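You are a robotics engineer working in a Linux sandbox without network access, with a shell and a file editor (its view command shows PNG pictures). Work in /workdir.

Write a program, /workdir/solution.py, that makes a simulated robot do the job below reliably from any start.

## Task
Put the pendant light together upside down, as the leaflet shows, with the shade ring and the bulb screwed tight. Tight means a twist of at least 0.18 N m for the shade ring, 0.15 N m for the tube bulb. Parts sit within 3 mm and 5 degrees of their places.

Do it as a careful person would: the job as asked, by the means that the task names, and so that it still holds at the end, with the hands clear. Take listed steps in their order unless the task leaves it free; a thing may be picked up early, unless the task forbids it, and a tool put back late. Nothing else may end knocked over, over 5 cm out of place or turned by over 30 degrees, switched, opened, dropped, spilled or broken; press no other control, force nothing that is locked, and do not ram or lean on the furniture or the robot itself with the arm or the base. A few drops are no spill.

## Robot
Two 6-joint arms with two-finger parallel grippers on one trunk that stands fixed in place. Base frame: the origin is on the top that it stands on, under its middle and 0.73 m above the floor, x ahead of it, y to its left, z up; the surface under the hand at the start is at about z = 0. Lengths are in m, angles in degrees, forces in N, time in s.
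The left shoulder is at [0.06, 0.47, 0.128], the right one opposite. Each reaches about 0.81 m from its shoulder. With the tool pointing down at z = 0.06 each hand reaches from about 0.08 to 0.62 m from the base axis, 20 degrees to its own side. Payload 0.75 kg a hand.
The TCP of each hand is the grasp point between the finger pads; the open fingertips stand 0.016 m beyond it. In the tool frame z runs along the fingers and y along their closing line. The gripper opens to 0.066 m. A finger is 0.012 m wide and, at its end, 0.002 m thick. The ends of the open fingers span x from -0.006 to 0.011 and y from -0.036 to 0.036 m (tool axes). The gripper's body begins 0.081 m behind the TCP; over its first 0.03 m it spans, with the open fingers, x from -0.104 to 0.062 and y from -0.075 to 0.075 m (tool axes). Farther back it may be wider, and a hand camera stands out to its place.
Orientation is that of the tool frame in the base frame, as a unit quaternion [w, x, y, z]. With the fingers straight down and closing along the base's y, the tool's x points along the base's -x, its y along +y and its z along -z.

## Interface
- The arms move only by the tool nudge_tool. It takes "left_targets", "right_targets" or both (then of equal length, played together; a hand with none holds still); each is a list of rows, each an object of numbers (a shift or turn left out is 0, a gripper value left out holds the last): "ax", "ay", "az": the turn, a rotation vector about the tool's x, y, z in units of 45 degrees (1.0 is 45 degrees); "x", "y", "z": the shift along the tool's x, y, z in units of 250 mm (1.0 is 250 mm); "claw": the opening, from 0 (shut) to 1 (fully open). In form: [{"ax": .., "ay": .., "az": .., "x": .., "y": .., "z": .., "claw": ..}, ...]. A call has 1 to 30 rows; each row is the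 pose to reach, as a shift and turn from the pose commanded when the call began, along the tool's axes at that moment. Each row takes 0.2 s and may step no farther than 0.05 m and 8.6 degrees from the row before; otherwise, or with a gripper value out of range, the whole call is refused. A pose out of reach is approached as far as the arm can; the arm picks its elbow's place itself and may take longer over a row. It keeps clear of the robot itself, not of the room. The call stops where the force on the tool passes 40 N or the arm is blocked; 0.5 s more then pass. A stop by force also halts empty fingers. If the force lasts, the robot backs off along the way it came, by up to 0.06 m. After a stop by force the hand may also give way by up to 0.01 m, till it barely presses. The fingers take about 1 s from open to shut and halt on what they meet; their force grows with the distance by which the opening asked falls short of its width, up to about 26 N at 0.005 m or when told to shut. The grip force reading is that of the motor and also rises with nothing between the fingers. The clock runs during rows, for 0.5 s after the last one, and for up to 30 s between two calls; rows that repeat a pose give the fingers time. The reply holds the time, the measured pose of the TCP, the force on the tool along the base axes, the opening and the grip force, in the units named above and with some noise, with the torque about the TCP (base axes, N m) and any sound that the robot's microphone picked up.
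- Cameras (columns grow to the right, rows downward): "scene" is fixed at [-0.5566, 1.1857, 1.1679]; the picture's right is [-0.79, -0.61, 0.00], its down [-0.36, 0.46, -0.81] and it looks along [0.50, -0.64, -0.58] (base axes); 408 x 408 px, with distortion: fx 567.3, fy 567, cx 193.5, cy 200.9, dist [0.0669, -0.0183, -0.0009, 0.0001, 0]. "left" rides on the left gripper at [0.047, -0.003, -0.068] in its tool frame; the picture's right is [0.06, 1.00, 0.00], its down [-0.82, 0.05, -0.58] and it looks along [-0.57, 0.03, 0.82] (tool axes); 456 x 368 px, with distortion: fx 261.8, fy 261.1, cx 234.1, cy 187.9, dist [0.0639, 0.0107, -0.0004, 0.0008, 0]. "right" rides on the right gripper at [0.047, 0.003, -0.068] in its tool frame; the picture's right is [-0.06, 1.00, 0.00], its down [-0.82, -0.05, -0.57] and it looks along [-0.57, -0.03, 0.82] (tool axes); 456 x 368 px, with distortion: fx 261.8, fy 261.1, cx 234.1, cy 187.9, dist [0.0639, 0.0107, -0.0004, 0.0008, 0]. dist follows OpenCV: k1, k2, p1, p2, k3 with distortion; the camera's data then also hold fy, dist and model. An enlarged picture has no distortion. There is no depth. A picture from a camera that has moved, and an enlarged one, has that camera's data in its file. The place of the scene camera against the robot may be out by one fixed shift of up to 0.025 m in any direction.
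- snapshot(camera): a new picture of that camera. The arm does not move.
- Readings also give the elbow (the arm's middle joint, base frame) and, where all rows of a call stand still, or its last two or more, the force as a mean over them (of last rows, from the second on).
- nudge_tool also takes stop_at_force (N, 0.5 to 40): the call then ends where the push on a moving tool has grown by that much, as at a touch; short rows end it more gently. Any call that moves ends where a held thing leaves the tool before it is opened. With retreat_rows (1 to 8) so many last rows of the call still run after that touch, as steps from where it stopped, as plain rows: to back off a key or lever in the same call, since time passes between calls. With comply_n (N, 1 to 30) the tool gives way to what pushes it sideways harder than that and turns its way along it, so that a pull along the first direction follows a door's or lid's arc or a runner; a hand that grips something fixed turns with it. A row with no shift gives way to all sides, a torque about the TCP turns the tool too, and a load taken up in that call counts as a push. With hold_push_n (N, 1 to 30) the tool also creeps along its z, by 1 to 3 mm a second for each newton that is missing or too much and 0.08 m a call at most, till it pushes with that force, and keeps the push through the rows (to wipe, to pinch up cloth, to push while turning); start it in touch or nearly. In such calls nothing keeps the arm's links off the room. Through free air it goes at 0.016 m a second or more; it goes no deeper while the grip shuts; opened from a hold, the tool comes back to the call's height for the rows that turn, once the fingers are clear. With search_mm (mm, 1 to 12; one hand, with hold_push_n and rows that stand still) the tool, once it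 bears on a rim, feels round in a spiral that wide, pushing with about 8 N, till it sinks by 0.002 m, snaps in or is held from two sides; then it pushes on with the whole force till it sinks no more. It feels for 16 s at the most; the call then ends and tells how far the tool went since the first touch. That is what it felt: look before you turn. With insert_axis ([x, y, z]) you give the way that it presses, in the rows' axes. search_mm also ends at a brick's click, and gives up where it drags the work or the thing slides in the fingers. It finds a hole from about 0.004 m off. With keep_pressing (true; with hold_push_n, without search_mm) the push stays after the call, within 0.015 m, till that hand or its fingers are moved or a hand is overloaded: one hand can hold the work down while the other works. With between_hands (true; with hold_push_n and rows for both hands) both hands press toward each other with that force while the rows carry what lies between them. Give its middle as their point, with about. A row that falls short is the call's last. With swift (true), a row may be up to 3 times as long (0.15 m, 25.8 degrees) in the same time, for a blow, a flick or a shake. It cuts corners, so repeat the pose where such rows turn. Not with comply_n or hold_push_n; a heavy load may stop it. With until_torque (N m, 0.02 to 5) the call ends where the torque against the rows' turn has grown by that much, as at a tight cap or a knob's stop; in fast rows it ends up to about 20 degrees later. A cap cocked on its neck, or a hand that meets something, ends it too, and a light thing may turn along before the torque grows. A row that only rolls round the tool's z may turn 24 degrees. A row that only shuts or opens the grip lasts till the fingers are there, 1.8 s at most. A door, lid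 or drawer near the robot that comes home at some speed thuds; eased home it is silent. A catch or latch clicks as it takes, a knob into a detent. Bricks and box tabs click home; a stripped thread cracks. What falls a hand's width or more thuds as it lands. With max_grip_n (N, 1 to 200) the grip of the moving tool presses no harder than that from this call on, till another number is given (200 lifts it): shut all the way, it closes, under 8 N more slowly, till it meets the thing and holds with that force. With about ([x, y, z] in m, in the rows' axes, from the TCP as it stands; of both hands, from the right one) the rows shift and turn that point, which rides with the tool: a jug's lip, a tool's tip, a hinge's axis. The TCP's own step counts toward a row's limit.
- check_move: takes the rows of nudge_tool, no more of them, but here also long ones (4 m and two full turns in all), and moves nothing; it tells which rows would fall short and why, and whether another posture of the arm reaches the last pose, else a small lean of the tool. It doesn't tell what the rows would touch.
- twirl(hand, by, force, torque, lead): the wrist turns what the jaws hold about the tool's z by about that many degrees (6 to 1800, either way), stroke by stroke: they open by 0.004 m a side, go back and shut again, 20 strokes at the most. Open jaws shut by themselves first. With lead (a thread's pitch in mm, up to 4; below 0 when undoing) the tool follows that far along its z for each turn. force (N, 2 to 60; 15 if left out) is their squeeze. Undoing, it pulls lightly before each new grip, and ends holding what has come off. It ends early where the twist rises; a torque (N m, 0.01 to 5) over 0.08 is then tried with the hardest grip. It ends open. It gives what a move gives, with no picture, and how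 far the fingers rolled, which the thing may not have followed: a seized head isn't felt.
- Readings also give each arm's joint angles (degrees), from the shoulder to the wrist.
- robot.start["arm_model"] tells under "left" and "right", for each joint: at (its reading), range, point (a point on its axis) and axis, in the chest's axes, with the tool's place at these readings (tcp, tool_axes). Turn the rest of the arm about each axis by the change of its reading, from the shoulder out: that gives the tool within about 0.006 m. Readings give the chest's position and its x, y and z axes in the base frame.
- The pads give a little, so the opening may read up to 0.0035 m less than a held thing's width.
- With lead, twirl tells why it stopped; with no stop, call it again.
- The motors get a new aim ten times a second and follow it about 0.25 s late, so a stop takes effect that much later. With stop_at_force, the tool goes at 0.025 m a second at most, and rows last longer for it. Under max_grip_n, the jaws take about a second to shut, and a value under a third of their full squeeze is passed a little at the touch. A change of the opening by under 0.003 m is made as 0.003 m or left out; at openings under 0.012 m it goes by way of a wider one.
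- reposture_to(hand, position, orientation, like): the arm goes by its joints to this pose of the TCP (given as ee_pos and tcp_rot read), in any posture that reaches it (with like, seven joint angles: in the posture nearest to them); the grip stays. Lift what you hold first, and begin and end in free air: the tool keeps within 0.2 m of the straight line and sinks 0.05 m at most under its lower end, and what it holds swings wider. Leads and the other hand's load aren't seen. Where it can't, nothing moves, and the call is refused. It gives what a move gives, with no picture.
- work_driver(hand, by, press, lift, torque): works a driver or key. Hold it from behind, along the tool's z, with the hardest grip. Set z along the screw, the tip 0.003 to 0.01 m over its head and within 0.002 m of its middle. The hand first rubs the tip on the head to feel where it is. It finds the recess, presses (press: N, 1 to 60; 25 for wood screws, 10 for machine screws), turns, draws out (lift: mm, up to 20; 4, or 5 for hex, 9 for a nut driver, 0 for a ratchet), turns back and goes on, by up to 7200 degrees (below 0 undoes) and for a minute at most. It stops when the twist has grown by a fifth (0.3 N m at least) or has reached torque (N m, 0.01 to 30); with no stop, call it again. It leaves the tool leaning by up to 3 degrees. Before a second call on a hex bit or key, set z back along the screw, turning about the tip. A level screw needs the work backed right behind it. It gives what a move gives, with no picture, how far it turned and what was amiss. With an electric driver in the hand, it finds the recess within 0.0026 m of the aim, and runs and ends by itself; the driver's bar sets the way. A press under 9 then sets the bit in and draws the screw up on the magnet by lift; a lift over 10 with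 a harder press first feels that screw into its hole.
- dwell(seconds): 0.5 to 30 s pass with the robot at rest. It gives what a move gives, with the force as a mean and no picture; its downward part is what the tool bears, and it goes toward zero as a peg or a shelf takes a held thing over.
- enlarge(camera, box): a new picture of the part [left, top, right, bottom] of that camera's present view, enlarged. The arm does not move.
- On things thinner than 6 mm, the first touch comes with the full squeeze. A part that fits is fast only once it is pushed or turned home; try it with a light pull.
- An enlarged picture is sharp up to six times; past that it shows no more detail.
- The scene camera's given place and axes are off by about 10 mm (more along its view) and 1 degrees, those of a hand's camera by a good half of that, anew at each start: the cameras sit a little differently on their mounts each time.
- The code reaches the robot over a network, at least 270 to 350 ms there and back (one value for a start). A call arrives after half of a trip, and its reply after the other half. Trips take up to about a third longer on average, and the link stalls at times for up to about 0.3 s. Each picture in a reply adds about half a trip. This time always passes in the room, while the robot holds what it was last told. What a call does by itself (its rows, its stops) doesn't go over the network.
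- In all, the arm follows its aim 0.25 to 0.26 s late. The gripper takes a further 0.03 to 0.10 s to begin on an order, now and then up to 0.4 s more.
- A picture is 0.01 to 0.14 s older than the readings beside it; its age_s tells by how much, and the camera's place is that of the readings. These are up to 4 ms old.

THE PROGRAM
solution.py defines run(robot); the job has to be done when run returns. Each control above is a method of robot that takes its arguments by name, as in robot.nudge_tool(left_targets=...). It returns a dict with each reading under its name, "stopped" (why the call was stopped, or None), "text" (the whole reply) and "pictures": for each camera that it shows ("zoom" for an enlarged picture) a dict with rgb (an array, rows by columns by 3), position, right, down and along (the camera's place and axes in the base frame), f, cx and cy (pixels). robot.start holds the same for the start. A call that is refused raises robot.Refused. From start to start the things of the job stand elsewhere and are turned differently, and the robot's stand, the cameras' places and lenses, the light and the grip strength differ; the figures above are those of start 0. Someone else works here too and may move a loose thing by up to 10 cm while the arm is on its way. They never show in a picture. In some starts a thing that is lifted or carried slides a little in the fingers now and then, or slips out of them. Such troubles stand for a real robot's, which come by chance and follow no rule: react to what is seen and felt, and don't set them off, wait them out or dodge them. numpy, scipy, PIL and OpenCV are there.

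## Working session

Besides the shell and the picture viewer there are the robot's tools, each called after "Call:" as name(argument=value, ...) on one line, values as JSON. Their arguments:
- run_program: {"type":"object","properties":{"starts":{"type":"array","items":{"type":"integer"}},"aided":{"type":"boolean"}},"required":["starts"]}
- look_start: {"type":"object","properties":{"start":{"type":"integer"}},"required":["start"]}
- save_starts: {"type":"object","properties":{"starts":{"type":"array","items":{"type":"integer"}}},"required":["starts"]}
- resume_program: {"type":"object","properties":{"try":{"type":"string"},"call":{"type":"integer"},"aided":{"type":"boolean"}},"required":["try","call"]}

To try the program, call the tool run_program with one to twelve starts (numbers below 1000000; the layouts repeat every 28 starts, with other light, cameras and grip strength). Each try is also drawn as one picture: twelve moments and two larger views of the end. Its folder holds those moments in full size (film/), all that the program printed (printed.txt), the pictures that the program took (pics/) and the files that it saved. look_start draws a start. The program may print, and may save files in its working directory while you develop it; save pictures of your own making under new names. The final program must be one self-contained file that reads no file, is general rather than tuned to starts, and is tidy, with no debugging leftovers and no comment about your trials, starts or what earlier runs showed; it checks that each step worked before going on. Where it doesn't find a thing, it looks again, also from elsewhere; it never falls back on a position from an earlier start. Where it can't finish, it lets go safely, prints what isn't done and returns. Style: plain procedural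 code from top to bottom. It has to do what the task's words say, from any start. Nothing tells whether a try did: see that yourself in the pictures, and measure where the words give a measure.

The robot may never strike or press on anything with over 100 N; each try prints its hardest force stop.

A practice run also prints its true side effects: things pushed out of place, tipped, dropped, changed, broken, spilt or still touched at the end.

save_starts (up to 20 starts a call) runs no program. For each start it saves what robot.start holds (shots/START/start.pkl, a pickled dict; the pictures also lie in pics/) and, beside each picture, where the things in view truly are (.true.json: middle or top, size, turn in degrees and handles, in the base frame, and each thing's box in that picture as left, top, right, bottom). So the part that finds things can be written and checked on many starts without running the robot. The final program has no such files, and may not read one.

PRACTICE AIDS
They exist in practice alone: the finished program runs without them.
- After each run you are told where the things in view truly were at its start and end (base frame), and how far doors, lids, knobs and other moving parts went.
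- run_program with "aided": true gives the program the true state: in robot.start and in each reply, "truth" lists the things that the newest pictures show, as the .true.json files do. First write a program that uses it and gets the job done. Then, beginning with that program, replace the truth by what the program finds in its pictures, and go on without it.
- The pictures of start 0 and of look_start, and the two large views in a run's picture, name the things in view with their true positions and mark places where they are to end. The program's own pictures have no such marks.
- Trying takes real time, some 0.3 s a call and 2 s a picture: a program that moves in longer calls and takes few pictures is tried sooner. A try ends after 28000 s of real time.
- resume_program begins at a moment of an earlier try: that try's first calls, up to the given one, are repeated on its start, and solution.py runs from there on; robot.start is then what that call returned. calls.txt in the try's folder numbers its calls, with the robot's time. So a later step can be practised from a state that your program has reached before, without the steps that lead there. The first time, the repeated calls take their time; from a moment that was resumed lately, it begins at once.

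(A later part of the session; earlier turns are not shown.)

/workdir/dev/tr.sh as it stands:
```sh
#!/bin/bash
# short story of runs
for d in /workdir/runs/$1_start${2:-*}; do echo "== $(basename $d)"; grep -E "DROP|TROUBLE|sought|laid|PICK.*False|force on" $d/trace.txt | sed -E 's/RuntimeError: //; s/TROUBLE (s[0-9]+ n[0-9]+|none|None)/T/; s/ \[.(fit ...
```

```bash
cd /workdir && tail -3 solution.py | cut -c1-80 && ls runs | tail -8 | tr '\n' ' ' && dev/tr.sh 032 '*' 11
```

```text
        _t('DROP', name, d * 1000, _tr(name))
        lose_hold(hand)
    return _put_on(hand, body)
032_start45 032_start46 032_start47 032_start48 032_start49 032_start51 032_start52 032_start53 == 032_start45
35 PICK right bulb False
55 laid [ -77.2 -243. 34.2] t90 true [ -74 -245 34] t90
153 DROP washer [ 42.4 -90. 0. ] true [ 39 -86 20] t166
153 T the washer has slipped out of the fingers
157 sought washer [ 38.7 -86.7 24.3] t11 true [ 39 -86 20] t166
157 PICK right washer False
180 laid [ 47.1 -369.4 8.8] t0 true [ 48 -371 6] t179
241 DROP ring [-31.2 -34.3 0. ] true [-30 -33 143] t12
241 T the ring has slipped out of the fingers
245 sought ring [-30.7 -33.8 148.1] t10 true [-30 -33 143] t12
360 DROP bulb [-10.3 -30.8 0. ] true [ 44 6 155] t88
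== 032_start46
35 PICK right bulb False
57 laid [ -56.1 -243. 35.7] t90 true [ -57 -238 34] t90
152 DROP washer [ 16.1 -33.3 0. ] true [ 15 -22 139] t21
152 T the washer has slipped out of the fingers
156 sought washer [ 13.6 -23.4 144. ] t20 true [ 15 -22 139] t21
207 DROP ring [-54.4 -92.4 0. ] true [ -69 -114 19] t180
207 T the ring has slipped out of the fingers
211 sought ring [ -68.9 -116.5 30.7] t0 true [ -69 -114 19] t180
363 T the ring is not both tight and home
461 T the ring doesn't lie still
605 T the ring is not both tight and home
== 032_start47
35 PICK right bulb False
56 laid [ -72.9 -195.2 34.8] t90 true [ -71 -200 34] t90
152 DROP washer [ 35.9 -72.8 0. ] true [ 17 -41 136] t15
152 T the washer has slipped out of the fingers
156 sought washer [ 15.6 -42.2 140.5] t16 true [ 17 -41 136] t15
213 DROP ring [ 4.6 -44.4 0. ] true [ 7 -44 143] t11
213 T the ring has slipped out of the fingers
227 sought ring [ 8.4 -45.5 145.8] t11 true [ 7 -44 143] t11
344 DROP bulb [-1.5 -3.8 0. ] true [ 0 0 187] t0
344 T the bulb has slipped out of the fingers
348 sought bulb [ -1.7 -0.7 190.9] t0 true [ 0 0 187] t0
== 032_start48
80 PICK right bulb False
99 laid [ 47.5 -394. 21.9] t90 true [ 50 -393 21] t90
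157 DROP washer [ 38.8 -80.6 0. ] true [ 50 -115 20] t168
157 T the washer has slipped out of the fingers
161 sought washer [ 49.9 -114.2 22.7] t11 true [ 50 -115 20] t168
161 PICK right washer False
182 laid [ -78.6 -245.1 20.2] t0 true [ -76 -242 14] t180
198 T the washer has slipped out of the fingers
202 sought washer [ -81.6 -245.3 19.6] t0 true [ -81 -245 14] t180
239 T the washer doesn't sit well
252 T the washer has slipped out of the fingers
== 032_start49
83 PICK right bulb False
104 laid [ -81.5 -371.6 21.7] t90 true [ -83 -373 21] t90
163 DROP washer [ 7.3 -15.5 0. ] true [ 7 -16 139] t23
163 T the washer has slipped out of the fingers
167 sought washer [ 7.7 -14.3 140.9] t22 true [ 7 -16 139] t23
224 DROP ring [-47.9 -63. 0. ] true [-29 -40 142] t20
224 T the ring has slipped out of the fingers
228 sought ring [-30. -41.7 144.5] t18 true [-29 -40 142] t20
233 T the ring is no longer there
240 sought ring [-27.3 -39.7 143.8] t21 true [-29 -40 142] t20
361 DROP bulb [-18.4 -73.6 0. ] true [-15 -68 178] t56
== 032_start51
80 PICK right bulb False
100 laid [ -79.3 -194.7 33.7] t90 true [ -82 -192 34] t90
157 DROP washer [ 34.8 -71.2 0. ] true [ 19 -41 136] t15
157 T the washer has slipped out of the fingers
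161 sought washer [ 18.5 -41.9 138.6] t15 true [ 19 -41 136] t15
171 T the fingers missed the washer
232 DROP ring [ 2.8 -91.6 0. ] true [ 3 -89 174] t0
232 T the ring has slipped out of the fingers
258 sought ring [ -5.4 -53.9 150.2] t6 true [ 3 -89 174] t0
261 T the ring is no longer there
271 sought ring [ 1.8 -75.6 161.2] t7 true [ 3 -89 174] t0
== 032_start52
35 PICK right bulb False
55 laid [ 136.4 -159.6 34.2] t85 true [ 136 -154 33] t92
105 PICK right bulb False
129 laid [ 134.3 -154.7 38.2] t87 true [ 135 -155 33] t92
188 DROP washer [ 17.9 -38.5 0. ] true [ 8 -22 139] t22
188 T the washer has slipped out of the fingers
192 sought washer [ 7.3 -23.9 142.2] t20 true [ 8 -22 139] t22
247 DROP ring [ -8.1 -100.1 0. ] true [ -12 -122 19] t180
247 T the ring has slipped out of the fingers
251 sought ring [ -12.9 -123.6 28.3] t0 true [ -12 -122 19] t180
403 T the ring is not both tight and home
== 032_start53
48 T the collar has slipped out of the fingers
53 sought collar [ 131.5 -216. 17.3] t0 true [ 131 -216 18] t0
152 DROP washer [ 2.7 -5.9 0. ] true [ 2 -3 139] t21
152 T the washer has slipped out of the fingers
156 sought washer [ 1.7 -2.6 140.2] t21 true [ 2 -3 139] t21
216 DROP ring [-52.9 -59.7 0. ] true [-30 -38 142] t19
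216 T the ring has slipped out of the fingers
220 sought ring [-30.8 -39.9 144.2] t17 true [-30 -38 142] t19
340 DROP bulb [ 6. -23.7 0. ] true [ 15 -69 177] t55
340 T the bulb has slipped out of the fingers
391 T the bulb is not in sight
```

```bash
cd /workdir; cat b.sh; wc -l src/*; cat src/a_base.py
```

```text
#!/bin/bash
/workdir/mk.sh "src/a_base.py src/b_vision.py src/c_find.py src/d_plan.py src/e_steps.py" "$@"
  354 src/a_base.py
  322 src/b_vision.py
  160 src/c_find.py
  256 src/d_plan.py
  586 src/e_steps.py
 1678 total
"""Put the pendant light together: collar, shade, washer, shade ring, bulb.

Lengths are in metres, angles in radians unless a name or call says degrees.
A pose is a 4 x 4 matrix. A part's own frame has z along its axis and its origin
in the middle of its lower end.
"""
import itertools
from collections import namedtuple

import cv2
import numpy as np
from numpy.linalg import inv, norm
from scipy.ndimage import map_coordinates
from scipy.optimize import least_squares
from scipy.spatial.transform import Rotation

# ---------------------------------------------------------------- the kit

BOARD_TOP = 0.012
BOARD_HALF = (0.15, 0.31)
PLATE_TOP = 0.032
PLATE_HALF = 0.0597
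SOCKET_TOP = 0.142
SHADE_RADIUS = 0.0945
SHADE_HEIGHT = 0.043
BULB_LENGTH = 0.11
BULB_RADIUS = 0.0215
CAP_LENGTH = 0.026


def ring_profile(outer, inner, height, bevel):
    return [(inner + bevel, 0), (outer - bevel, 0), (outer, bevel), (outer, height - bevel),
            (outer - bevel, height), (inner + bevel, height), (inner, height - bevel),
            (inner, bevel), (inner + bevel, 0)]


# Each round part as the (radius, height) corners of its section.
PROFILE = {
    "body": [(0, 0.110), (0.019, 0.110), (0.019, 0.140), (0.0172, SOCKET_TOP), (0, SOCKET_TOP)],
    "collar": ring_profile(0.0265, 0.0195, 0.012, 0.0009),
    "washer": ring_profile(0.027, 0.0193, 0.004, 0.0002),
    "ring": ring_profile(0.0265, 0.0191, 0.014, 0.0009),
    "shade": [(0.0205, 0), (0.048, 0), (0.095, 0.031), (0.095, SHADE_HEIGHT), (0.0935, SHADE_HEIGHT),
              (0.0935, 0.0315), (0.047, 0.0025), (0.0205, 0.0025), (0.0205, 0)],
    "bulb": [(0, 0), (0.005, 0), (0.013, 0.007), (0.013, CAP_LENGTH), (0.0145, CAP_LENGTH),
             (BULB_RADIUS, 0.047), (BULB_RADIUS, 0.09), (0.0211, 0.0945), (0.019, 0.0998),
             (0.0154, 0.1041), (0.0108, 0.1072), (0.0056, 0.1091), (0, BULB_LENGTH)],
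}
STEM = [(0.012, PLATE_TOP), (0.012, 0.075), (0.024, 0.09), (0.024, 0.112), (0, 0.112)]
PROFILE["foot"] = [(0.08, PLATE_TOP), *STEM]
HEIGHT = {name: max(z for _, z in corners) for name, corners in PROFILE.items()}
RADIUS = {name: max(r for r, _ in corners) for name, corners in PROFILE.items()}
COLOUR = {"body": "black", "foot": "gold", "collar": "gold", "shade": "white", "washer": "red", "ring": "black",
          "bulb": "white"}
RINGS = ("collar", "washer", "ring")
# The parts in their order, with the height of each one's lower end when it is home.
SEAT = {"collar": 0.112, "shade": 0.124, "washer": 0.127, "ring": 0.131, "bulb": 0.121}

# ---------------------------------------------------------------- the robot

HANDS = ("right", "left")
JOINTS = [0, 1, 3, 4, 5, 6]     # of the seven readings, those that move
FINGERTIP = 0.016               # beyond the TCP
FULL_OPENING = 0.066
PLAY = np.radians([0.32, 0.05, 0.25, 0.11, 0.13, 0.37])     # how far friction holds back each unloaded joint
GIVE = np.array([0, 0.043, 0.03, 0.048, 0.031, 0])          # how far gravity bends it, per metre of lever
# Likely size of an arm's reading errors: six joint offsets, then the camera's shift and turn.
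ERROR_SIZE = np.r_[np.radians([1.2, 0.8, 0.8, 2.5, 2.5, 2.5]), [0.006] * 3, np.radians([0.7] * 3)]

link = {}           # the robot and its newest readings
arms = {}           # per hand: joint model, reading errors, commanded joints
places = {}         # pose of each thing as last seen
lost = {}           # per part that is not in places, the point where it was last
sightings = []      # measurements that the calibration rests on
failed_grips = []   # (hand, tool pose) of the grips that ended in trouble
fitted = []         # parts that are on the body
tight = []          # parts that are screwed tight


# ---------------------------------------------------------------- poses

def frame(turn=np.eye(3), place=(0, 0, 0)):
    pose = np.eye(4)
    pose[:3, :3] = turn
    pose[:3, 3] = place
    return pose


def rotation(vector):
    return cv2.Rodrigues(np.asarray(vector, float))[0]


def rotation_vector(turn):
    return Rotation.from_matrix(turn).as_rotvec()


def motion(six):
    return frame(rotation(six[3:6]), six[:3])


def difference(first, second):
    """Shift and turn from one pose to another, along the first one's axes."""
    change = inv(first) @ second
    return np.r_[change[:3, 3], rotation_vector(change[:3, :3])]


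def carry(pose, points):
    return np.asarray(points) @ pose[:3, :3].T + pose[:3, 3]


def shifted(pose, shift):
    return frame(pose[:3, :3], pose[:3, 3] + shift)


def spin(degrees):
    return frame(rotation([0, 0, np.radians(degrees)]))


def downward(yaw, lean=0):
    """Tool pointing down, its camera looking along yaw; lean turns it about the closing line."""
    return spin(yaw)[:3, :3] @ np.diag([-1.0, 1, -1]) @ rotation([0, np.radians(lean), 0])


def tilt(pose):
    """Degrees between a pose's z axis and the vertical."""
    return np.degrees(np.arccos(min(1, abs(pose[2, 2]))))


def middle(name, pose):
    return carry(pose, [0, 0, HEIGHT[name] / 2])


def unit(vectors):
    return vectors / (norm(vectors, axis=-1, keepdims=True) + 1e-12)


# ---------------------------------------------------------------- arm model

def call(control, **arguments):
    try:
        reply = getattr(link["robot"], control)(**arguments)
    except link["robot"].Refused as refusal:
        raise RuntimeError(f"the robot refused: {refusal}") from None
    if "left_ee_pos" in reply:
        link["now"] = reply
    return reply


def reading(hand, name):
    return link["now"][f"{hand}_{name}"]


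def forward(hand, angles):
    """The tool's pose at these joint angles, and its Jacobian."""
    arm, pose, axes, points = arms[hand], np.eye(4), [], []
    for axis, point, angle in zip(arm["axis"], arm["point"], angles - arm["at"]):
        axes.append(pose[:3, :3] @ axis)
        points.append(carry(pose, point))
        turn = rotation(axis * angle)
        pose = pose @ frame(turn, point - turn @ point)
    pose = pose @ arm["tool"]
    return pose, np.c_[np.cross(axes, pose[:3, 3] - points), axes].T


def inverse(hand, target, angles):
    """Joint angles for a pose, sought from the given ones, and whether they reach it."""
    for _ in range(40):
        pose, jacobian = forward(hand, angles)
        miss = np.r_[target[:3, 3] - pose[:3, 3], rotation_vector(target[:3, :3] @ pose[:3, :3].T)]
        if norm(miss) < 2e-5:
            break
        change = jacobian.T @ np.linalg.solve(jacobian @ jacobian.T + 1e-5 * np.eye(6), miss)
        angles = angles + change * min(1, 0.4 / abs(change).max())
        angles[2] = max(angles[2], arms[hand]["stretched"] + 0.04)     # else the elbow might flip over
    return angles, norm(miss) < 1e-3


def read_pose(hand):
    w, x, y, z = reading(hand, "tcp_rot")
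    return frame(Rotation.from_quat([x, y, z, w]).as_matrix(), reading(hand, "ee_pos"))


def read_joints(hand):
    """The joint readings, made finer by the pose reading."""
    return inverse(hand, read_pose(hand), np.radians(reading(hand, "joint angles"))[JOINTS])[0]


def slack(hand, angles):
    """How far the joints sag from their command, and how far friction holds them off that."""
    sag = GIVE * forward(hand, angles)[1][2]
    return sag, PLAY + 0.62 * abs(sag)


def resting_aim(hand):
    """The command under which the arm just stays where it is."""
    angles = read_joints(hand)
    return angles + slack(hand, angles)[0]


def tool_pose(hand):
    """Where the tool truly is."""
    return forward(hand, read_joints(hand) + arms[hand]["error"][:6])[0]


def wrist_offset(hand, pose):
    """From the shoulder to the wrist, with the tool at this pose."""
    return pose[:3, 3] - arms[hand]["hand length"] * pose[:3, 2] - arms[hand]["point"][1]


def posture(hand, target, spare=False):
    """Joint readings at which the tool truly has this pose; None if that is not in reach, or has none to spare."""
    arm, wrist = arms[hand], wrist_offset(hand, target)
    if norm(wrist) > arm["reach"] - 0.01 * spare:
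        return None
    angles = np.array([np.arctan2(wrist[1], wrist[0]) * arm["axis"][0][2], 0.2, 1.4, 0, 1.2, 0])
    turn = forward(hand, angles)[0][:3, :3]
    turn = rotation(np.cross(turn[:, 2], target[:3, 2])) @ turn
    angles[5] = rotation_vector(turn.T @ target[:3, :3])[2] * arm["roll sign"]
    angles, reached = inverse(hand, target, angles)
    angles = (angles - arm["error"][:6] + np.pi) % (2 * np.pi) - np.pi
    low, high = arm["range"].T
    margin = min((angles - low).min(), (high - angles).min(), angles[4] - 0.15)
    return angles if reached and margin > (0.17 if spare else 0.06) else None


def set_up(robot):
    for store in (link, arms, places, lost, sightings, failed_grips, fitted, tight):
        store.clear()
    link.update(robot=robot, now=robot.start)
    chest = np.array(robot.start["chest position"])
    for hand in HANDS:
        model, picture = robot.start["arm_model"][hand], robot.start["pictures"][hand]
        camera_axes = Rotation.from_matrix(np.c_[picture["right"], picture["down"], picture["along"]]).as_matrix()
        point = np.array(model["point"])[JOINTS] + chest
        tool = frame(Rotation.from_matrix(np.array(model["tool_axes"]).T).as_matrix(), model["tcp"] + chest)
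        upper_arm, forearm = point[2] - point[1], point[4] - point[2]
        arms[hand] = {
            "axis": unit(np.array(model["axis"])[JOINTS]), "point": point, "tool": tool,
            "at": np.radians(model["at"])[JOINTS], "range": np.radians(model["range"])[JOINTS],
            "hand length": norm(tool[:3, 3] - point[4]), "roll sign": np.sign(model["axis"][6] @ tool[:3, 2]),
            "reach": 0.99 * (norm(upper_arm) + norm(forearm)),
            "stretched": np.radians(model["at"][3]) - np.arccos(unit(upper_arm) @ unit(forearm)),
            "mount": inv(read_pose(hand)) @ frame(camera_axes, picture["position"]),
            "error": np.zeros(12), "holds": None, "grip": None, "origin": tool, "parked": False,
        }
        arms[hand]["aim"] = resting_aim(hand)


# ---------------------------------------------------------------- moving

def held_pose(hand):
    return tool_pose(hand) @ inv(arms[hand]["holds"][1])


def lose_hold(hand):
    name = arms[hand]["holds"][0]
    lost[name] = middle(name, held_pose(hand))
    arms[hand]["holds"] = None
    raise RuntimeError(f"the {name} has slipped out of the fingers")


def play(hand, path, opening=None, **options):
    """Send commanded poses as rows. True if the torque asked for ended them; any other stop raises."""
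    arm = arms[hand]
    for first in range(0, len(path), 28):
        start, rows = forward(hand, arm["aim"])[0], []
        for pose in path[first:first + 28]:
            step = difference(start, pose) / np.r_[[0.25] * 3, [np.pi / 4] * 3]
            rows.append(dict(zip(("x", "y", "z", "ax", "ay", "az"), map(float, step))))
            arm["aim"] = inverse(hand, pose, arm["aim"])[0]
        if opening is not None:
            rows[0]["claw"] = min(1, opening / FULL_OPENING)
        reply = call("nudge_tool", **{hand + "_targets": rows}, **options)
        stopped = reply["stopped"]
        if stopped or "out of reach" in reply["text"]:
            arm["aim"] = resting_aim(hand)
        if stopped:
            if "torque grew" in stopped:
                return True
            if "left the tool" in stopped and arm["holds"]:
                lose_hold(hand)
            raise RuntimeError(stopped)
    return False


def straight(hand, aim, stride):
    """Commanded poses from the present aim to a new one; the TCP, or the part held, goes straight."""
    begin, holds = arms[hand]["aim"], arms[hand]["holds"]
    load = middle(holds[0], inv(holds[1])) if holds else np.zeros(3)
    start, end = carry(forward(hand, begin)[0], load), carry(forward(hand, aim)[0], load)
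    count = int(norm(end - start) / stride) + 1
    while True:
        path = [frame(forward(hand, begin + (aim - begin) * part)[0][:3, :3], start + (end - start) * part)
                @ frame(place=-load) for part in np.linspace(0, 1, count + 1)]
        turn = np.degrees(max(norm(difference(a, b)[3:]) for a, b in zip(path, path[1:])))
        if turn <= 8:
            return path[1:]
        count = max(count + 1, int(count * turn / 8))


def foresee(hand, path):
    """The joint readings to be expected after these commanded poses."""
    angles, aim = read_joints(hand), arms[hand]["aim"]
    for pose in path:
        aim = inverse(hand, pose, aim)[0]
        sag, friction = slack(hand, aim)
        angles = np.clip(angles, aim - sag - friction, aim - sag + friction)
    return angles


def move(hand, target, opening=None, stride=0.03):
    """Go straight to a true pose, aiming past it by what friction and gravity will take off."""
    arm, goal, before = arms[hand], posture(hand, target), read_joints(hand)
    if goal is None:
        raise RuntimeError(f"the {hand} hand can't reach the place")
    way = np.sign(goal - before) * (abs(goal - before) > np.radians([0.08, 0.15, 0.15, 0.15, 0.15, 0.3]))
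    sag, friction = slack(hand, goal)
    aim = np.where(way != 0, goal + sag + friction * way, arm["aim"])
    for _ in range(2):
        aim = aim + np.clip(goal - foresee(hand, straight(hand, aim, stride)), -0.05, 0.05)
    path = straight(hand, aim, stride)
    expected = foresee(hand, path)
    play(hand, path, opening)
    if norm(tool_pose(hand)[:3, 3] - target[:3, 3]) > 0.025:
        raise RuntimeError(f"the {hand} hand didn't get to the place")
    # Commands are relative and can't be read back: the arm's answer corrects the record of them.
    arm["aim"] = arm["aim"] + 0.4 * np.clip(read_joints(hand) - expected, -0.02, 0.02)


def trim(hand, place, point=np.zeros(3), tolerance=0.0009):
    """Bring a point that rides with the tool over a place, by small turns of the wrist."""
    arm = arms[hand]
    for _ in range(5):
        angles = read_joints(hand)
        pose, jacobian = forward(hand, angles + arm["error"][:6])
        lever = pose[:3, :3] @ point
        miss = (place - pose[:3, 3] - lever)[:2]
        if norm(miss) < tolerance:
            return
        effect = (jacobian[:3] + np.cross(jacobian[3:].T, lever).T)[:2]
        used = [3, 4] if norm(miss) < 0.004 and abs(np.linalg.det(effect[:, 3:5])) > 0.015 else None
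        if used is None:
            change = np.linalg.lstsq(jacobian, np.r_[miss, 0, 0, 0, 0], rcond=1e-2)[0]
        else:
            change = np.zeros(6)
            change[used] = np.linalg.solve(effect[:, used], miss)
        change[abs(change) * norm(effect, axis=0) < 0.00035] = 0
        turning_back = (arm["aim"] - resting_aim(hand)) * change < 0
        change += turning_back * np.sign(change) * slack(hand, angles)[1] / 2
        play(hand, straight(hand, arm["aim"] + change, 0.01))


def set_claw(hand, opening):
    play(hand, [forward(hand, arms[hand]["aim"])[0]], opening)
```

```bash
cd /workdir; cat src/e_steps.py
```

```text
# ---------------------------------------------------------------- going about

def other_hand(hand):
    return "left" if hand == "right" else "right"


def lookout(hand, spread):
    """A pose from which a hand's camera looks across the bench from its own side."""
    side = 1 if hand == "left" else -1
    return frame(downward(-90 * side), [0.27, side * spread, 0.3])


def rise(hand):
    """Take a hand up to where it can cross the bench."""
    tool = tool_pose(hand)
    if tool[2, 3] < 0.08:
        tool = way_out(tool, 0.09 - tool[2, 3])
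        move(hand, tool, stride=0.015)
    high = aloft(tool, arms[hand]["holds"])
    while posture(hand, high) is None and high[2, 3] > tool[2, 3]:
        high[2, 3] -= 0.003
    if high[2, 3] > tool[2, 3] + 0.008:
        move(hand, high, stride=0.02)


def park(hand):
    if not arms[hand]["parked"]:
        rise(hand)
        move(hand, lookout(hand, 0.44))
        arms[hand]["parked"] = True


def travel(hand, target, opening=None):
    """Go up, across and down to a pose, with the other hand out of the way."""
    park(other_hand(hand))
    arms[hand]["parked"] = False
    rise(hand)
    high = aloft(target, arms[hand]["holds"])
    move(hand, high, opening, stride=0.025)
    if high[2, 3] > target[2, 3]:
        move(hand, target, stride=0.02)


# ---------------------------------------------------------------- looking round

SURE = 0.6      # the merit from which a find is trusted


def learn_from(view):
    """Add what a picture shows of the body and the shade to the calibration."""
    for name in ("body", "shade"):
        found = find(view, name) if name == "body" or "body" in places else None
        if found:
            pose = found["world"]
            heading = np.degrees(np.arctan2(pose[1, 0], pose[0, 0]))
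            places.setdefault(name, lying_pose(name, pose[:2, 3], heading, 0 if name == "body" else BOARD_TOP))
            found = measure(view, name, frame(places[name][:3, :3], pose[:3, 3]),
                            doubt(0.01, 0.01, 4, 3 if name == "body" else 0.01), 0.008)
        if found:
            note(view, name, found)
    calibrate()


def survey():
    """Calibrate both arms on their fingers, the body and the shade, and find the loose parts."""
    views = []
    for hand in HANDS[::-1]:
        park(hand)
    for hand, side in zip(HANDS, (-1, 1)):
        for opening in (0.025, 0.045, FULL_OPENING):
            set_claw(hand, opening)
            sight_fingers(look(hand))
        calibrate()
        for spread in (0.44, 0.29, 0.15):
            travel(hand, lookout(hand, spread))
            views.append(look(hand))
            learn_from(views[-1])
        if "body" not in places:
            raise RuntimeError("the pendant body is not in sight")
        for yaw, lean, offset in ((40, -10, (-0.07, 0.08)), (130, -5, (0.03, 0.11))):
            place = places["body"][:3, 3] + [offset[0], side * offset[1], 0.24]
            if posture(hand, frame(downward(-side * yaw, lean), place)) is not None:
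                travel(hand, frame(downward(-side * yaw, lean), place))
                views.append(look(hand))
                learn_from(views[-1])
    for hand in HANDS:
        arms[hand]["socket"] = places["body"]
    for name in ("bulb", "washer", "collar", "ring"):
        found = [result for result in (find(view, name) for view in views) if result]
        best = max(found, key=lambda result: result["merit"], default=None)
        if best and best["merit"] > SURE:
            places[name] = settled(name, best["world"])
        elif best:
            lost[name] = middle(name, best["world"])


def overlook(point):
    """The (hand, pose) stations, one or none, from which a camera looks down on a point."""
    hand = min(HANDS, key=lambda hand: norm(point[:2] - arms[hand]["point"][1][:2]))
    outward = unit((point - arms[hand]["point"][1]) * [1, 1, 0])
    for back in (0.02, 0.06, 0.1, -0.02, 0.15):
        place = [*point[:2], 0.26] - back * outward
        pose = frame(downward(np.degrees(np.arctan2(outward[1], outward[0]))), place)
        if posture(hand, pose) is not None and clearance(carry(pose, HAND_POINTS), []) > 0.02:
            return [(hand, pose)]
    return []


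def seek(name):
    """Look for a part: where it was last, then from one place after another, and closer where it seems to be."""
    last = lost.get(name, np.array([0.3, -0.4, 0]))
    stations = [(hand, lookout(hand, spread)) for hand in HANDS for spread in (0.44, 0.29, 0.15)]
    for point in itertools.product((0.1, 0.42), (-0.42, -0.2, 0.05, 0.27), [0]):
        stations += overlook(np.array(point))
    stations += overlook(places["body"][:3, 3])
    stations = overlook(last) + sorted(stations, key=lambda station: norm(station[1][:2, 3] - last[:2]))
    tried, found = [], []
    while stations:
        hand, pose = stations.pop(0)
        travel(hand, pose, FULL_OPENING)
        result = find(look(hand), name)
        if result:
            found.append(result)
            centre = middle(name, result["world"])
            if result["merit"] > SURE:
                break
            if all(norm(centre - point) > 0.03 for point in tried):
                tried.append(centre)
                stations[:0] = overlook(centre)
    best = max(found, key=lambda result: result["merit"], default=None)
    if not best or best["merit"] < SURE - 0.2:
        raise RuntimeError(f"the {name} is not in sight")
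    places[name] = settled(name, best["world"])


def look_again(hand, name):
    """Measure a part and its neighbours anew, from close by."""
    view = look(hand)
    for part in sorted(set(places) - {"body", *fitted}, key=lambda part: part == name):
        was = middle(part, places[part])
        if norm((was - middle(name, places[name]))[:2]) < 0.22:
            found = [measure(view, part, places[part], doubt(0.004, 0.003, 6), 0.006, hiding(part))]
            if not found[0] or found[0]["share"] < 0.9:
                found += [result for result in [find(view, part)] if result and result["merit"] > SURE]
            best = max(filter(None, found), key=quality, default=None)
            if best and norm(middle(part, best["world"]) - was) < 0.13:
                places[part] = settled(part, best["world"], 0.16 if part == name else 0.3)
            elif part == name:
                lost[name] = middle(name, places.pop(name))
                raise RuntimeError(f"the {name} is no longer there")


def measure_socket(view, guess, load=()):
    """The body's pose, from the socket or from a part that is fitted round it; None if they aren't seen."""
    for name in ["ring"] if "ring" in tight else ["body"] + ["washer"] * ("washer" in fitted):
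        seat, top = (np.eye(4), SOCKET_TOP) if name == "body" else (home(name, np.eye(4)), HEIGHT[name])
        blockers = [thing for thing in lamp(guess) if thing[0] not in (name, "foot")] + list(load)
        found = measure(view, name, guess @ seat, doubt(0.003, 0.002, 0.4, 1), 0.005, blockers)
        if found:
            return frame(guess[:3, :3], carry(found["world"], [0, 0, top]) - [0, 0, seat[2, 3] + top])
    return None


def socket_view(tool):
    """A pose near a fitting pose, turned alike, from which the camera sees the socket well."""
    top = places["body"][:3, 3] + [0, 0, SOCKET_TOP]
    aside = tool[:3, 1] * (tool[:3, 1] @ (tool[:3, 3] - top)) / 2
    return backed(frame(tool[:3, :3], top + aside), 0.06)


def sight_socket(hand, tool):
    """Measure where the body stands for this arm when its hand is turned like this tool pose."""
    for shift in (np.zeros(3), -0.02 * unit(wrist_offset(hand, tool)), 0.03 * tool[:3, 0], -0.03 * tool[:3, 0]):
        pose = shifted(socket_view(tool), shift * [1, 1, 0])
        if posture(hand, pose) is not None and posture(hand, aloft(pose)) is not None:
            travel(hand, pose, FULL_OPENING)
            body = measure_socket(look(hand), places["body"])
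            if body is not None:
                return body
    raise RuntimeError("the socket is not in sight")


# ---------------------------------------------------------------- taking and laying down

def grips(hand, width):
    """Whether the fingers hold something of this width."""
    return max(0.001, width - 0.006) < reading(hand, "grip_width") < width + 0.003


def measure_hold(hand, view, body, anew=False):
    """See how the part sits in the fingers; it may have slid or swung. False if it isn't seen there.

    Unless it is measured anew, the hold stays as it was but for one that fits the picture clearly better.
    """
    (name, hold), grip = arms[hand]["holds"], arms[hand]["grip"]
    if not grips(hand, grip.width):
        lose_hold(hand)
    hold = spin(-np.degrees(np.arctan2(-hold[0, 1], hold[1, 1]))) @ hold
    tool, pivot, found = camera_pose(view) @ inv(mount(hand)), frame(place=grip.on_tool), []
    unmoved = measure(view, name, tool @ inv(hold), doubt(0.0001, 0.0001, 0.1), 0.001, lamp(body), 0.4)
    if not anew and unmoved and unmoved["share"] > 0.8:
        return True
    unsure = np.r_[0.004, 0.002, 0.004, np.radians([3 if grip.on_part[1] else 1, 6, 0.01])]
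    slides = [(0, 0, 0), (0.004, 0, 0), (-0.004, 0, 0), (0, 0, -0.004), (0, 0, 0.004), (0, 0, -0.008)]
    for swing in (0, 15, -15, 30, -30):
        guess = tool @ pivot @ frame(rotation([0, np.radians(swing), 0])) @ inv(pivot) @ inv(hold)
        found += filter(None, (measure(view, name, guess @ frame(place=slide), unsure, 0.004, lamp(body))
                               for slide in slides))
        if any(result["share"] > 0.75 for result in found):
            break
    best = max(found, key=quality, default=None)
    if best and (anew or not unmoved or best["count"] > 1.3 * unmoved["count"]):
        hold = inv(best["world"]) @ tool
    arms[hand]["holds"] = name, hold
    return bool(best or unmoved)


def descend(hand, tool):
    for _ in range(3):
        move(hand, tool, stride=0.006)
        if tool_pose(hand)[2, 3] < tool[2, 3] + 0.0015:
            break


def approach(hand, name, for_fitting):
    """Come down toward a part, looking twice on the way. Gives the tool pose and the grip for it."""
    height = None
    for _ in range(7):
        plan = plan_grip(name, places[name], others(name), [hand], for_fitting)
        if plan is None:
            raise RuntimeError(f"the {hand} hand has no room to grip the {name}")
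        _, tool, grip = plan
        arms[hand]["origin"] = tool
        miss = difference(tool_pose(hand), way_out(tool, height or 0))
        if height is None or norm(miss[:3]) > 0.02 or norm(miss[3:]) > 0.3 or grip is not arms[hand]["grip"]:
            height, arms[hand]["grip"] = 0.06, grip
            travel(hand, way_out(tool, height), grip.opening)
        elif height > 0.04:
            height = 0.038
            move(hand, way_out(tool, height), stride=0.015)
        else:
            return tool, grip
        look_again(hand, name)
    raise RuntimeError(f"the {name} doesn't lie still")


def pick_up(hand, name, for_fitting):
    """Grip a part, lift it and see that it came along."""
    tool, grip = approach(hand, name, for_fitting)
    move(hand, way_out(tool, 0.02), stride=0.012)
    trim(hand, tool[:3, 3])
    descend(hand, tool)
    if name != "washer":
        trim(hand, tool[:3, 3], tolerance=0.0015)
    hold = inv(places[name]) @ tool_pose(hand)
    set_claw(hand, 0)
    if not grips(hand, grip.width):
        set_claw(hand, grip.opening)
        raise RuntimeError(f"the fingers missed the {name}")
    arms[hand]["holds"] = name, hold
    del places[name]
    move(hand, way_out(tool, 0.02), stride=0.006)
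    move(hand, way_out(tool, 0.06), stride=0.015)
    if not measure_hold(hand, look(hand), places["body"], anew=True) and for_fitting:
        raise RuntimeError(f"the {name} is not seen in the fingers")


def let_go(hand):
    places[arms[hand]["holds"][0]] = held_pose(hand)
    arms[hand]["holds"] = None
    set_claw(hand, arms[hand]["grip"].opening)


def lay_down(hand):
    """Lay the held part on a free place from which it can be taken well, or else where it came from."""
    name, hold = arms[hand]["holds"]
    spot = plan_spot(hand, name, hold, arms[hand]["grip"], tool_pose(hand)[:2, 3])
    tool = arms[hand]["origin"] if spot is None else spot @ hold
    points = np.vstack([carry(tool, finger_points(arms[hand]["grip"].width)), part_points(name, tool @ inv(hold))])
    tool = shifted(tool, [0, 0, max(0, (ground(points, name) - points[:, 2]).max())])
    travel(hand, way_out(tool, 0.06))
    move(hand, way_out(tool, 0.02), stride=0.012)
    descend(hand, tool)
    let_go(hand)
    places[name] = settled(name, places[name])
    rise(hand)


def move_aside(name):
    """Lay a part in a better place, with the hand that grips it best unless only the other has room for it."""
    best = plan_grip(name, places[name], others(name), for_fitting=False)
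    if best is None:
        lost[name] = middle(name, places.pop(name))
        raise RuntimeError(f"there is no room to grip the {name}")
    plans = filter(None, [best, plan_grip(name, places[name], others(name), [other_hand(best[0])], False)])
    hand = next((hand for hand, tool, grip in plans
                 if plan_spot(hand, name, inv(places[name]) @ tool, grip, tool[:2, 3]) is not None), best[0])
    pick_up(hand, name, for_fitting=False)
    lay_down(hand)


# ---------------------------------------------------------------- fitting

# Heights of a part's lower end: where it meets the socket, and where the hand lets go of it.
ENTRY = {"collar": SOCKET_TOP, "shade": SOCKET_TOP, "washer": SOCKET_TOP, "ring": SOCKET_TOP, "bulb": 0.145}
RELEASE = {"collar": 0.114, "shade": 0.1255, "washer": 0.131, "ring": 0.1415, "bulb": 0.133}


def fitting_pose(hand, name, hold, body, height):
    """The tool's pose with the part upright over the socket, its lower end at this height."""
    for spare in (True, False):
        turn = fitting_turn(hand, name, hold, body, spare)
        if turn is not None:
            return home(name, body, height - SEAT[name]) @ turn @ hold
    raise RuntimeError(f"the {name} sits badly in the fingers")


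def look_down(hand, body):
    """Measure the held part and, where it shows beneath it, the socket. Gives the body's pose."""
    view = look(hand)
    measure_hold(hand, view, body)
    found = measure_socket(view, body, [(arms[hand]["holds"][0], held_pose(hand))])
    return body if found is None else found


def lower(hand, body, goal):
    """Lower the held part along the socket in small steps to a height; where it sticks, circle a little."""
    name, hold = arms[hand]["holds"]
    stalled = 0
    for _ in range(30):
        if ENTRY[name] + 0.002 < held_pose(hand)[2, 3] - body[2, 3] < ENTRY[name] + 0.012:
            trim(hand, body[:3, 3], inv(hold)[:3, 3])
        before = held_pose(hand)[2, 3] - body[2, 3]
        if before < goal + 0.001 or stalled > (0.007 if before < goal + 0.004 else 0.015):
            break
        step = np.clip(before - goal, 0.002, 0.004)
        aim = shifted(forward(hand, arms[hand]["aim"])[0], [0, 0, -step])
        play(hand, [shifted(aim, point) for point in circle(0.003, 0, 8)[0] if stalled > 0.007] + [aim])
        stalled = max(0, stalled + step - (before - held_pose(hand)[2, 3] + body[2, 3]))


def put_on(hand, body):
    """Carry the held part over the socket, lower it and let go once it is seen to be down."""
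    name = arms[hand]["holds"][0]
    for _ in range(3):
        travel(hand, fitting_pose(hand, name, arms[hand]["holds"][1], body, ENTRY[name] + 0.024))
        for _ in range(3):
            body = look_down(hand, body)
            if tilt(held_pose(hand)) < 2 and norm((held_pose(hand) - body)[:2, 3]) < 0.005:
                break
            move(hand, fitting_pose(hand, name, arms[hand]["holds"][1], body, ENTRY[name] + 0.02), stride=0.008)
        lower(hand, body, ENTRY[name] + 0.011)
        body = look_down(hand, body)
        lower(hand, body, RELEASE[name])
        if measure_hold(hand, look(hand), body) and seated(name, held_pose(hand), body):
            let_go(hand)
            move(hand, backed(tool_pose(hand), 0.05 if name == "bulb" else 0.03), stride=0.01)
            return
        rise_needed = body[2, 3] + ENTRY[name] + 0.022 - held_pose(hand)[2, 3]
        move(hand, shifted(tool_pose(hand), [0, 0, rise_needed]), stride=0.008)
        aside = shifted(tool_pose(hand), -0.13 * unit(wrist_offset(hand, tool_pose(hand)) * [1, 1, 0]))
        travel(hand, aloft(aside, arms[hand]["holds"]))
        if not measure_hold(hand, look(hand), body, anew=True):
            break
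    raise RuntimeError(f"the {name} doesn't go on")


def seated(name, pose, body):
    """Whether a part at this pose is level on the socket and at least as far down as it goes without turning."""
    offset = pose[:3, 3] - body[:3, 3]
    level = tilt(pose) < (16 if name == "collar" else 8)
    return level and norm(offset[:2]) < 0.006 and SEAT[name] - 0.006 < offset[2] < RELEASE[name] + 0.005


def check_seat(hand, name):
    """See from the side that a part sits on the socket. Gives the height of its lower end."""
    facing = turning_pose(hand, places["body"], 0.22)
    travel(hand, shifted(facing, 0.11 * facing[:3, 0]) @ frame(rotation([0, np.radians(-10), 0])), FULL_OPENING)
    view = look(hand)
    body = None if name in THREAD else measure_socket(view, places["body"])
    if body is None:
        body = arms[hand]["socket"]
    blockers = [thing for thing in lamp(body) if thing[0] != name]
    found = [measure(view, name, home(name, body, lift), doubt(0.001, 0.005, 5), 0.006, blockers, 0.5)
             for lift in (0, 0.005, 0.01, 0.017)]
    found = max(filter(None, found), key=quality, default=None)
    if not found:
        lost[name] = middle(name, places.pop(name))
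        raise RuntimeError(f"the {name} is not seen on the body")
    places[name] = settled(name, found["world"])
    if not seated(name, found["world"], body):
        raise RuntimeError(f"the {name} doesn't sit well")
    places[name] = home(name)
    return found["world"][2, 3] - body[2, 3]


# ---------------------------------------------------------------- screwing

# Per part: the TCP's height for turning it, the opening between strokes and the thread's pitch.
THREAD = {"ring": (0.154, 0.063, 0.0025), "bulb": (0.19, 0.056, 0.0033)}
STROKE_END = 160        # degrees of the wrist's roll, either way


def roll(hand, degrees, pitch=0.0, rate=4, **options):
    start, count = forward(hand, arms[hand]["aim"])[0], int(abs(degrees) / rate) + 1
    path = [start @ frame(place=[0, 0, pitch * angle / 360]) @ spin(angle)
            for angle in np.linspace(0, degrees, count + 1)[1:]]
    return play(hand, path, **options)


def wrist_roll(hand):
    """Degrees by which the wrist stands rolled about the tool's z."""
    return reading(hand, "joint angles")[6] * arms[hand]["roll sign"]


def twist(hand):
    """The torque that resists a tightening turn."""
    return reading(hand, "ft_torque")[2]


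def turning_hand():
    return min(HANDS, key=lambda hand: norm(wrist_offset(hand, places["body"])))


def turning_pose(hand, body, height):
    """The tool upright over the socket, its camera on the shoulder's side."""
    outward = body[:3, 3] - arms[hand]["point"][1]
    return frame(downward(np.degrees(np.arctan2(outward[1], outward[0]))), body[:3, 3] + [0, 0, height])


def pull_tight(hand, idle):
    """Turn on in small steps. True once the twist is well over what the free thread takes."""
    for _ in range(8):
        roll(hand, 2)
        if twist(hand) > idle + 0.33:
            return True
    return False


def stroke(hand, name, tool, idle):
    """Roll back, grip the part and turn it as far as the wrist goes. True if it is tight then."""
    roll(hand, -STROKE_END - wrist_roll(hand), rate=20)
    for _ in range(3):
        if abs(tool_pose(hand)[2, 3] - tool[2, 3]) > 0.0015:
            move(hand, tool @ spin(np.degrees(difference(tool, tool_pose(hand))[5])), stride=0.008)
    trim(hand, tool[:3, 3])
    set_claw(hand, 0)
    if not grips(hand, 2 * RADIUS[name]):
        fitted.remove(name)
        lost[name] = middle(name, places.pop(name))
        raise RuntimeError(f"the fingers missed the {name}")
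    play(hand, [shifted(forward(hand, resting_aim(hand))[0], [0, 0, -0.002])])
    for _ in range(6):
        if wrist_roll(hand) > STROKE_END - 25:
            break
        if not roll(hand, min(105, STROKE_END - 5 - wrist_roll(hand)), THREAD[name][2], until_torque=0.2):
            idle.append(twist(hand))
        elif pull_tight(hand, np.median(idle)):
            return True
    return False


def screw(name):
    """Turn a part down its thread, stroke by stroke, till it is tight, and see that it is home."""
    hand, (height, opening, _) = turning_hand(), THREAD[name]
    tool = turning_pose(hand, arms[hand]["socket"], height)
    away = shifted(tool, 0.08 * tool[:3, 0] + [0, 0, 0.015] if name == "bulb" else [0, 0, 0.028])
    travel(hand, away, FULL_OPENING)
    move(hand, tool, stride=0.012)
    idle, done = [0.1], False
    try:
        for _ in range(8):
            done = stroke(hand, name, tool, idle)
            set_claw(hand, opening)
            if done:
                break
    finally:
        set_claw(hand, FULL_OPENING)
        roll(hand, -wrist_roll(hand), rate=20)
        move(hand, away, stride=0.012)
    is_home = check_seat(hand, name) < SEAT[name] + 0.005
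    if is_home and not done:    # it has dropped past the start of its thread
        fitted.remove(name)
        transfer(name)
    if not (is_home and done):
        raise RuntimeError(f"the {name} is not both tight and home")
    tight.append(name)


# ---------------------------------------------------------------- the job

MOST_TROUBLES = 12


def may_roll_off():
    """Whether the bulb lies so near the board's edge that it could roll over it."""
    pose = places["bulb"]
    sides = carry(pose, [(0, y, z) for y in (-0.035, 0.035) for z in (0.05, 0.075)])
    return ground([middle("bulb", pose)], "bulb")[0] > 0 and ground(sides, "bulb").min() == 0


def make_room(name):
    """Before a part is fitted, move those that would roll away or be out of reach afterwards."""
    if name == "collar" and may_roll_off():
        move_aside("bulb")
    if name == "shade":
        for part in ("ring", "bulb", "washer"):
            if not easy_to_take(part, places[part]):
                move_aside(part)


def transfer(name):
    """Take a part from where it lies and put it on the body. Gives the hand that did it."""
    if not plan_grip(name, places[name], others(name)):
        move_aside(name)
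    plan = plan_grip(name, places[name], others(name))
    if plan is None:
        raise RuntimeError(f"the {name} can't be gripped for fitting")
    hand, tool, _ = plan
    arms[hand]["origin"], body = tool, arms[hand]["socket"]
    if places[name][2, 3] < 0.1:
        if name in THREAD:
            turner = turning_hand()
            arms[turner]["socket"] = sight_socket(turner, turning_pose(turner, places["body"], 0.2))
        body = sight_socket(hand, fitting_pose(hand, name, inv(places[name]) @ tool, places["body"], 0.16))
    pick_up(hand, name, for_fitting=True)
    put_on(hand, body)
    if name == "bulb":
        park(hand)
    return hand


def fit_part(name):
    hand = turning_hand()
    if not seated(name, places[name], places["body"]):
        make_room(name)
        hand = transfer(name)
    check_seat(turning_hand() if name in THREAD else hand, name)
    fitted.append(name)


def next_step():
    """Do what the job needs next."""
    missing = [name for name in SEAT if name not in places]
    if any("socket" not in arms[hand] for hand in HANDS):
        survey()
    elif missing:
        seek(missing[0])
    elif in_work() in fitted:
        screw(in_work())
    else:
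        fit_part(in_work())


def make_safe():
    """Lay down what a hand still holds, open the hands and take them aside."""
    for hand in HANDS:
        for _ in range(3):
            try:
                if arms[hand]["holds"]:
                    lay_down(hand)
                if not arms[hand]["parked"]:
                    set_claw(hand, max(0.026, reading(hand, "grip_width") + 0.006))
                    park(hand)
                break
            except RuntimeError as trouble:
                print(f"Clearing the {hand} hand: {trouble}.")


def run(robot):
    set_up(robot)
    troubles = 0
    while in_work() and troubles < MOST_TROUBLES:
        try:
            next_step()
        except RuntimeError as trouble:
            print(f"Trouble: {trouble}.")
            troubles += 1
            failed_grips.extend((hand, arms[hand]["origin"]) for hand in HANDS if not arms[hand]["parked"])
            make_safe()
    make_safe()
    undone = [f"the {name} is not fitted" for name in SEAT if name not in fitted]
    undone += [f"the {name} is not tight" for name in THREAD if name in fitted and name not in tight]
    print("Not done: " + ", ".join(undone) + "." if undone else "The pendant light is together.")
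```

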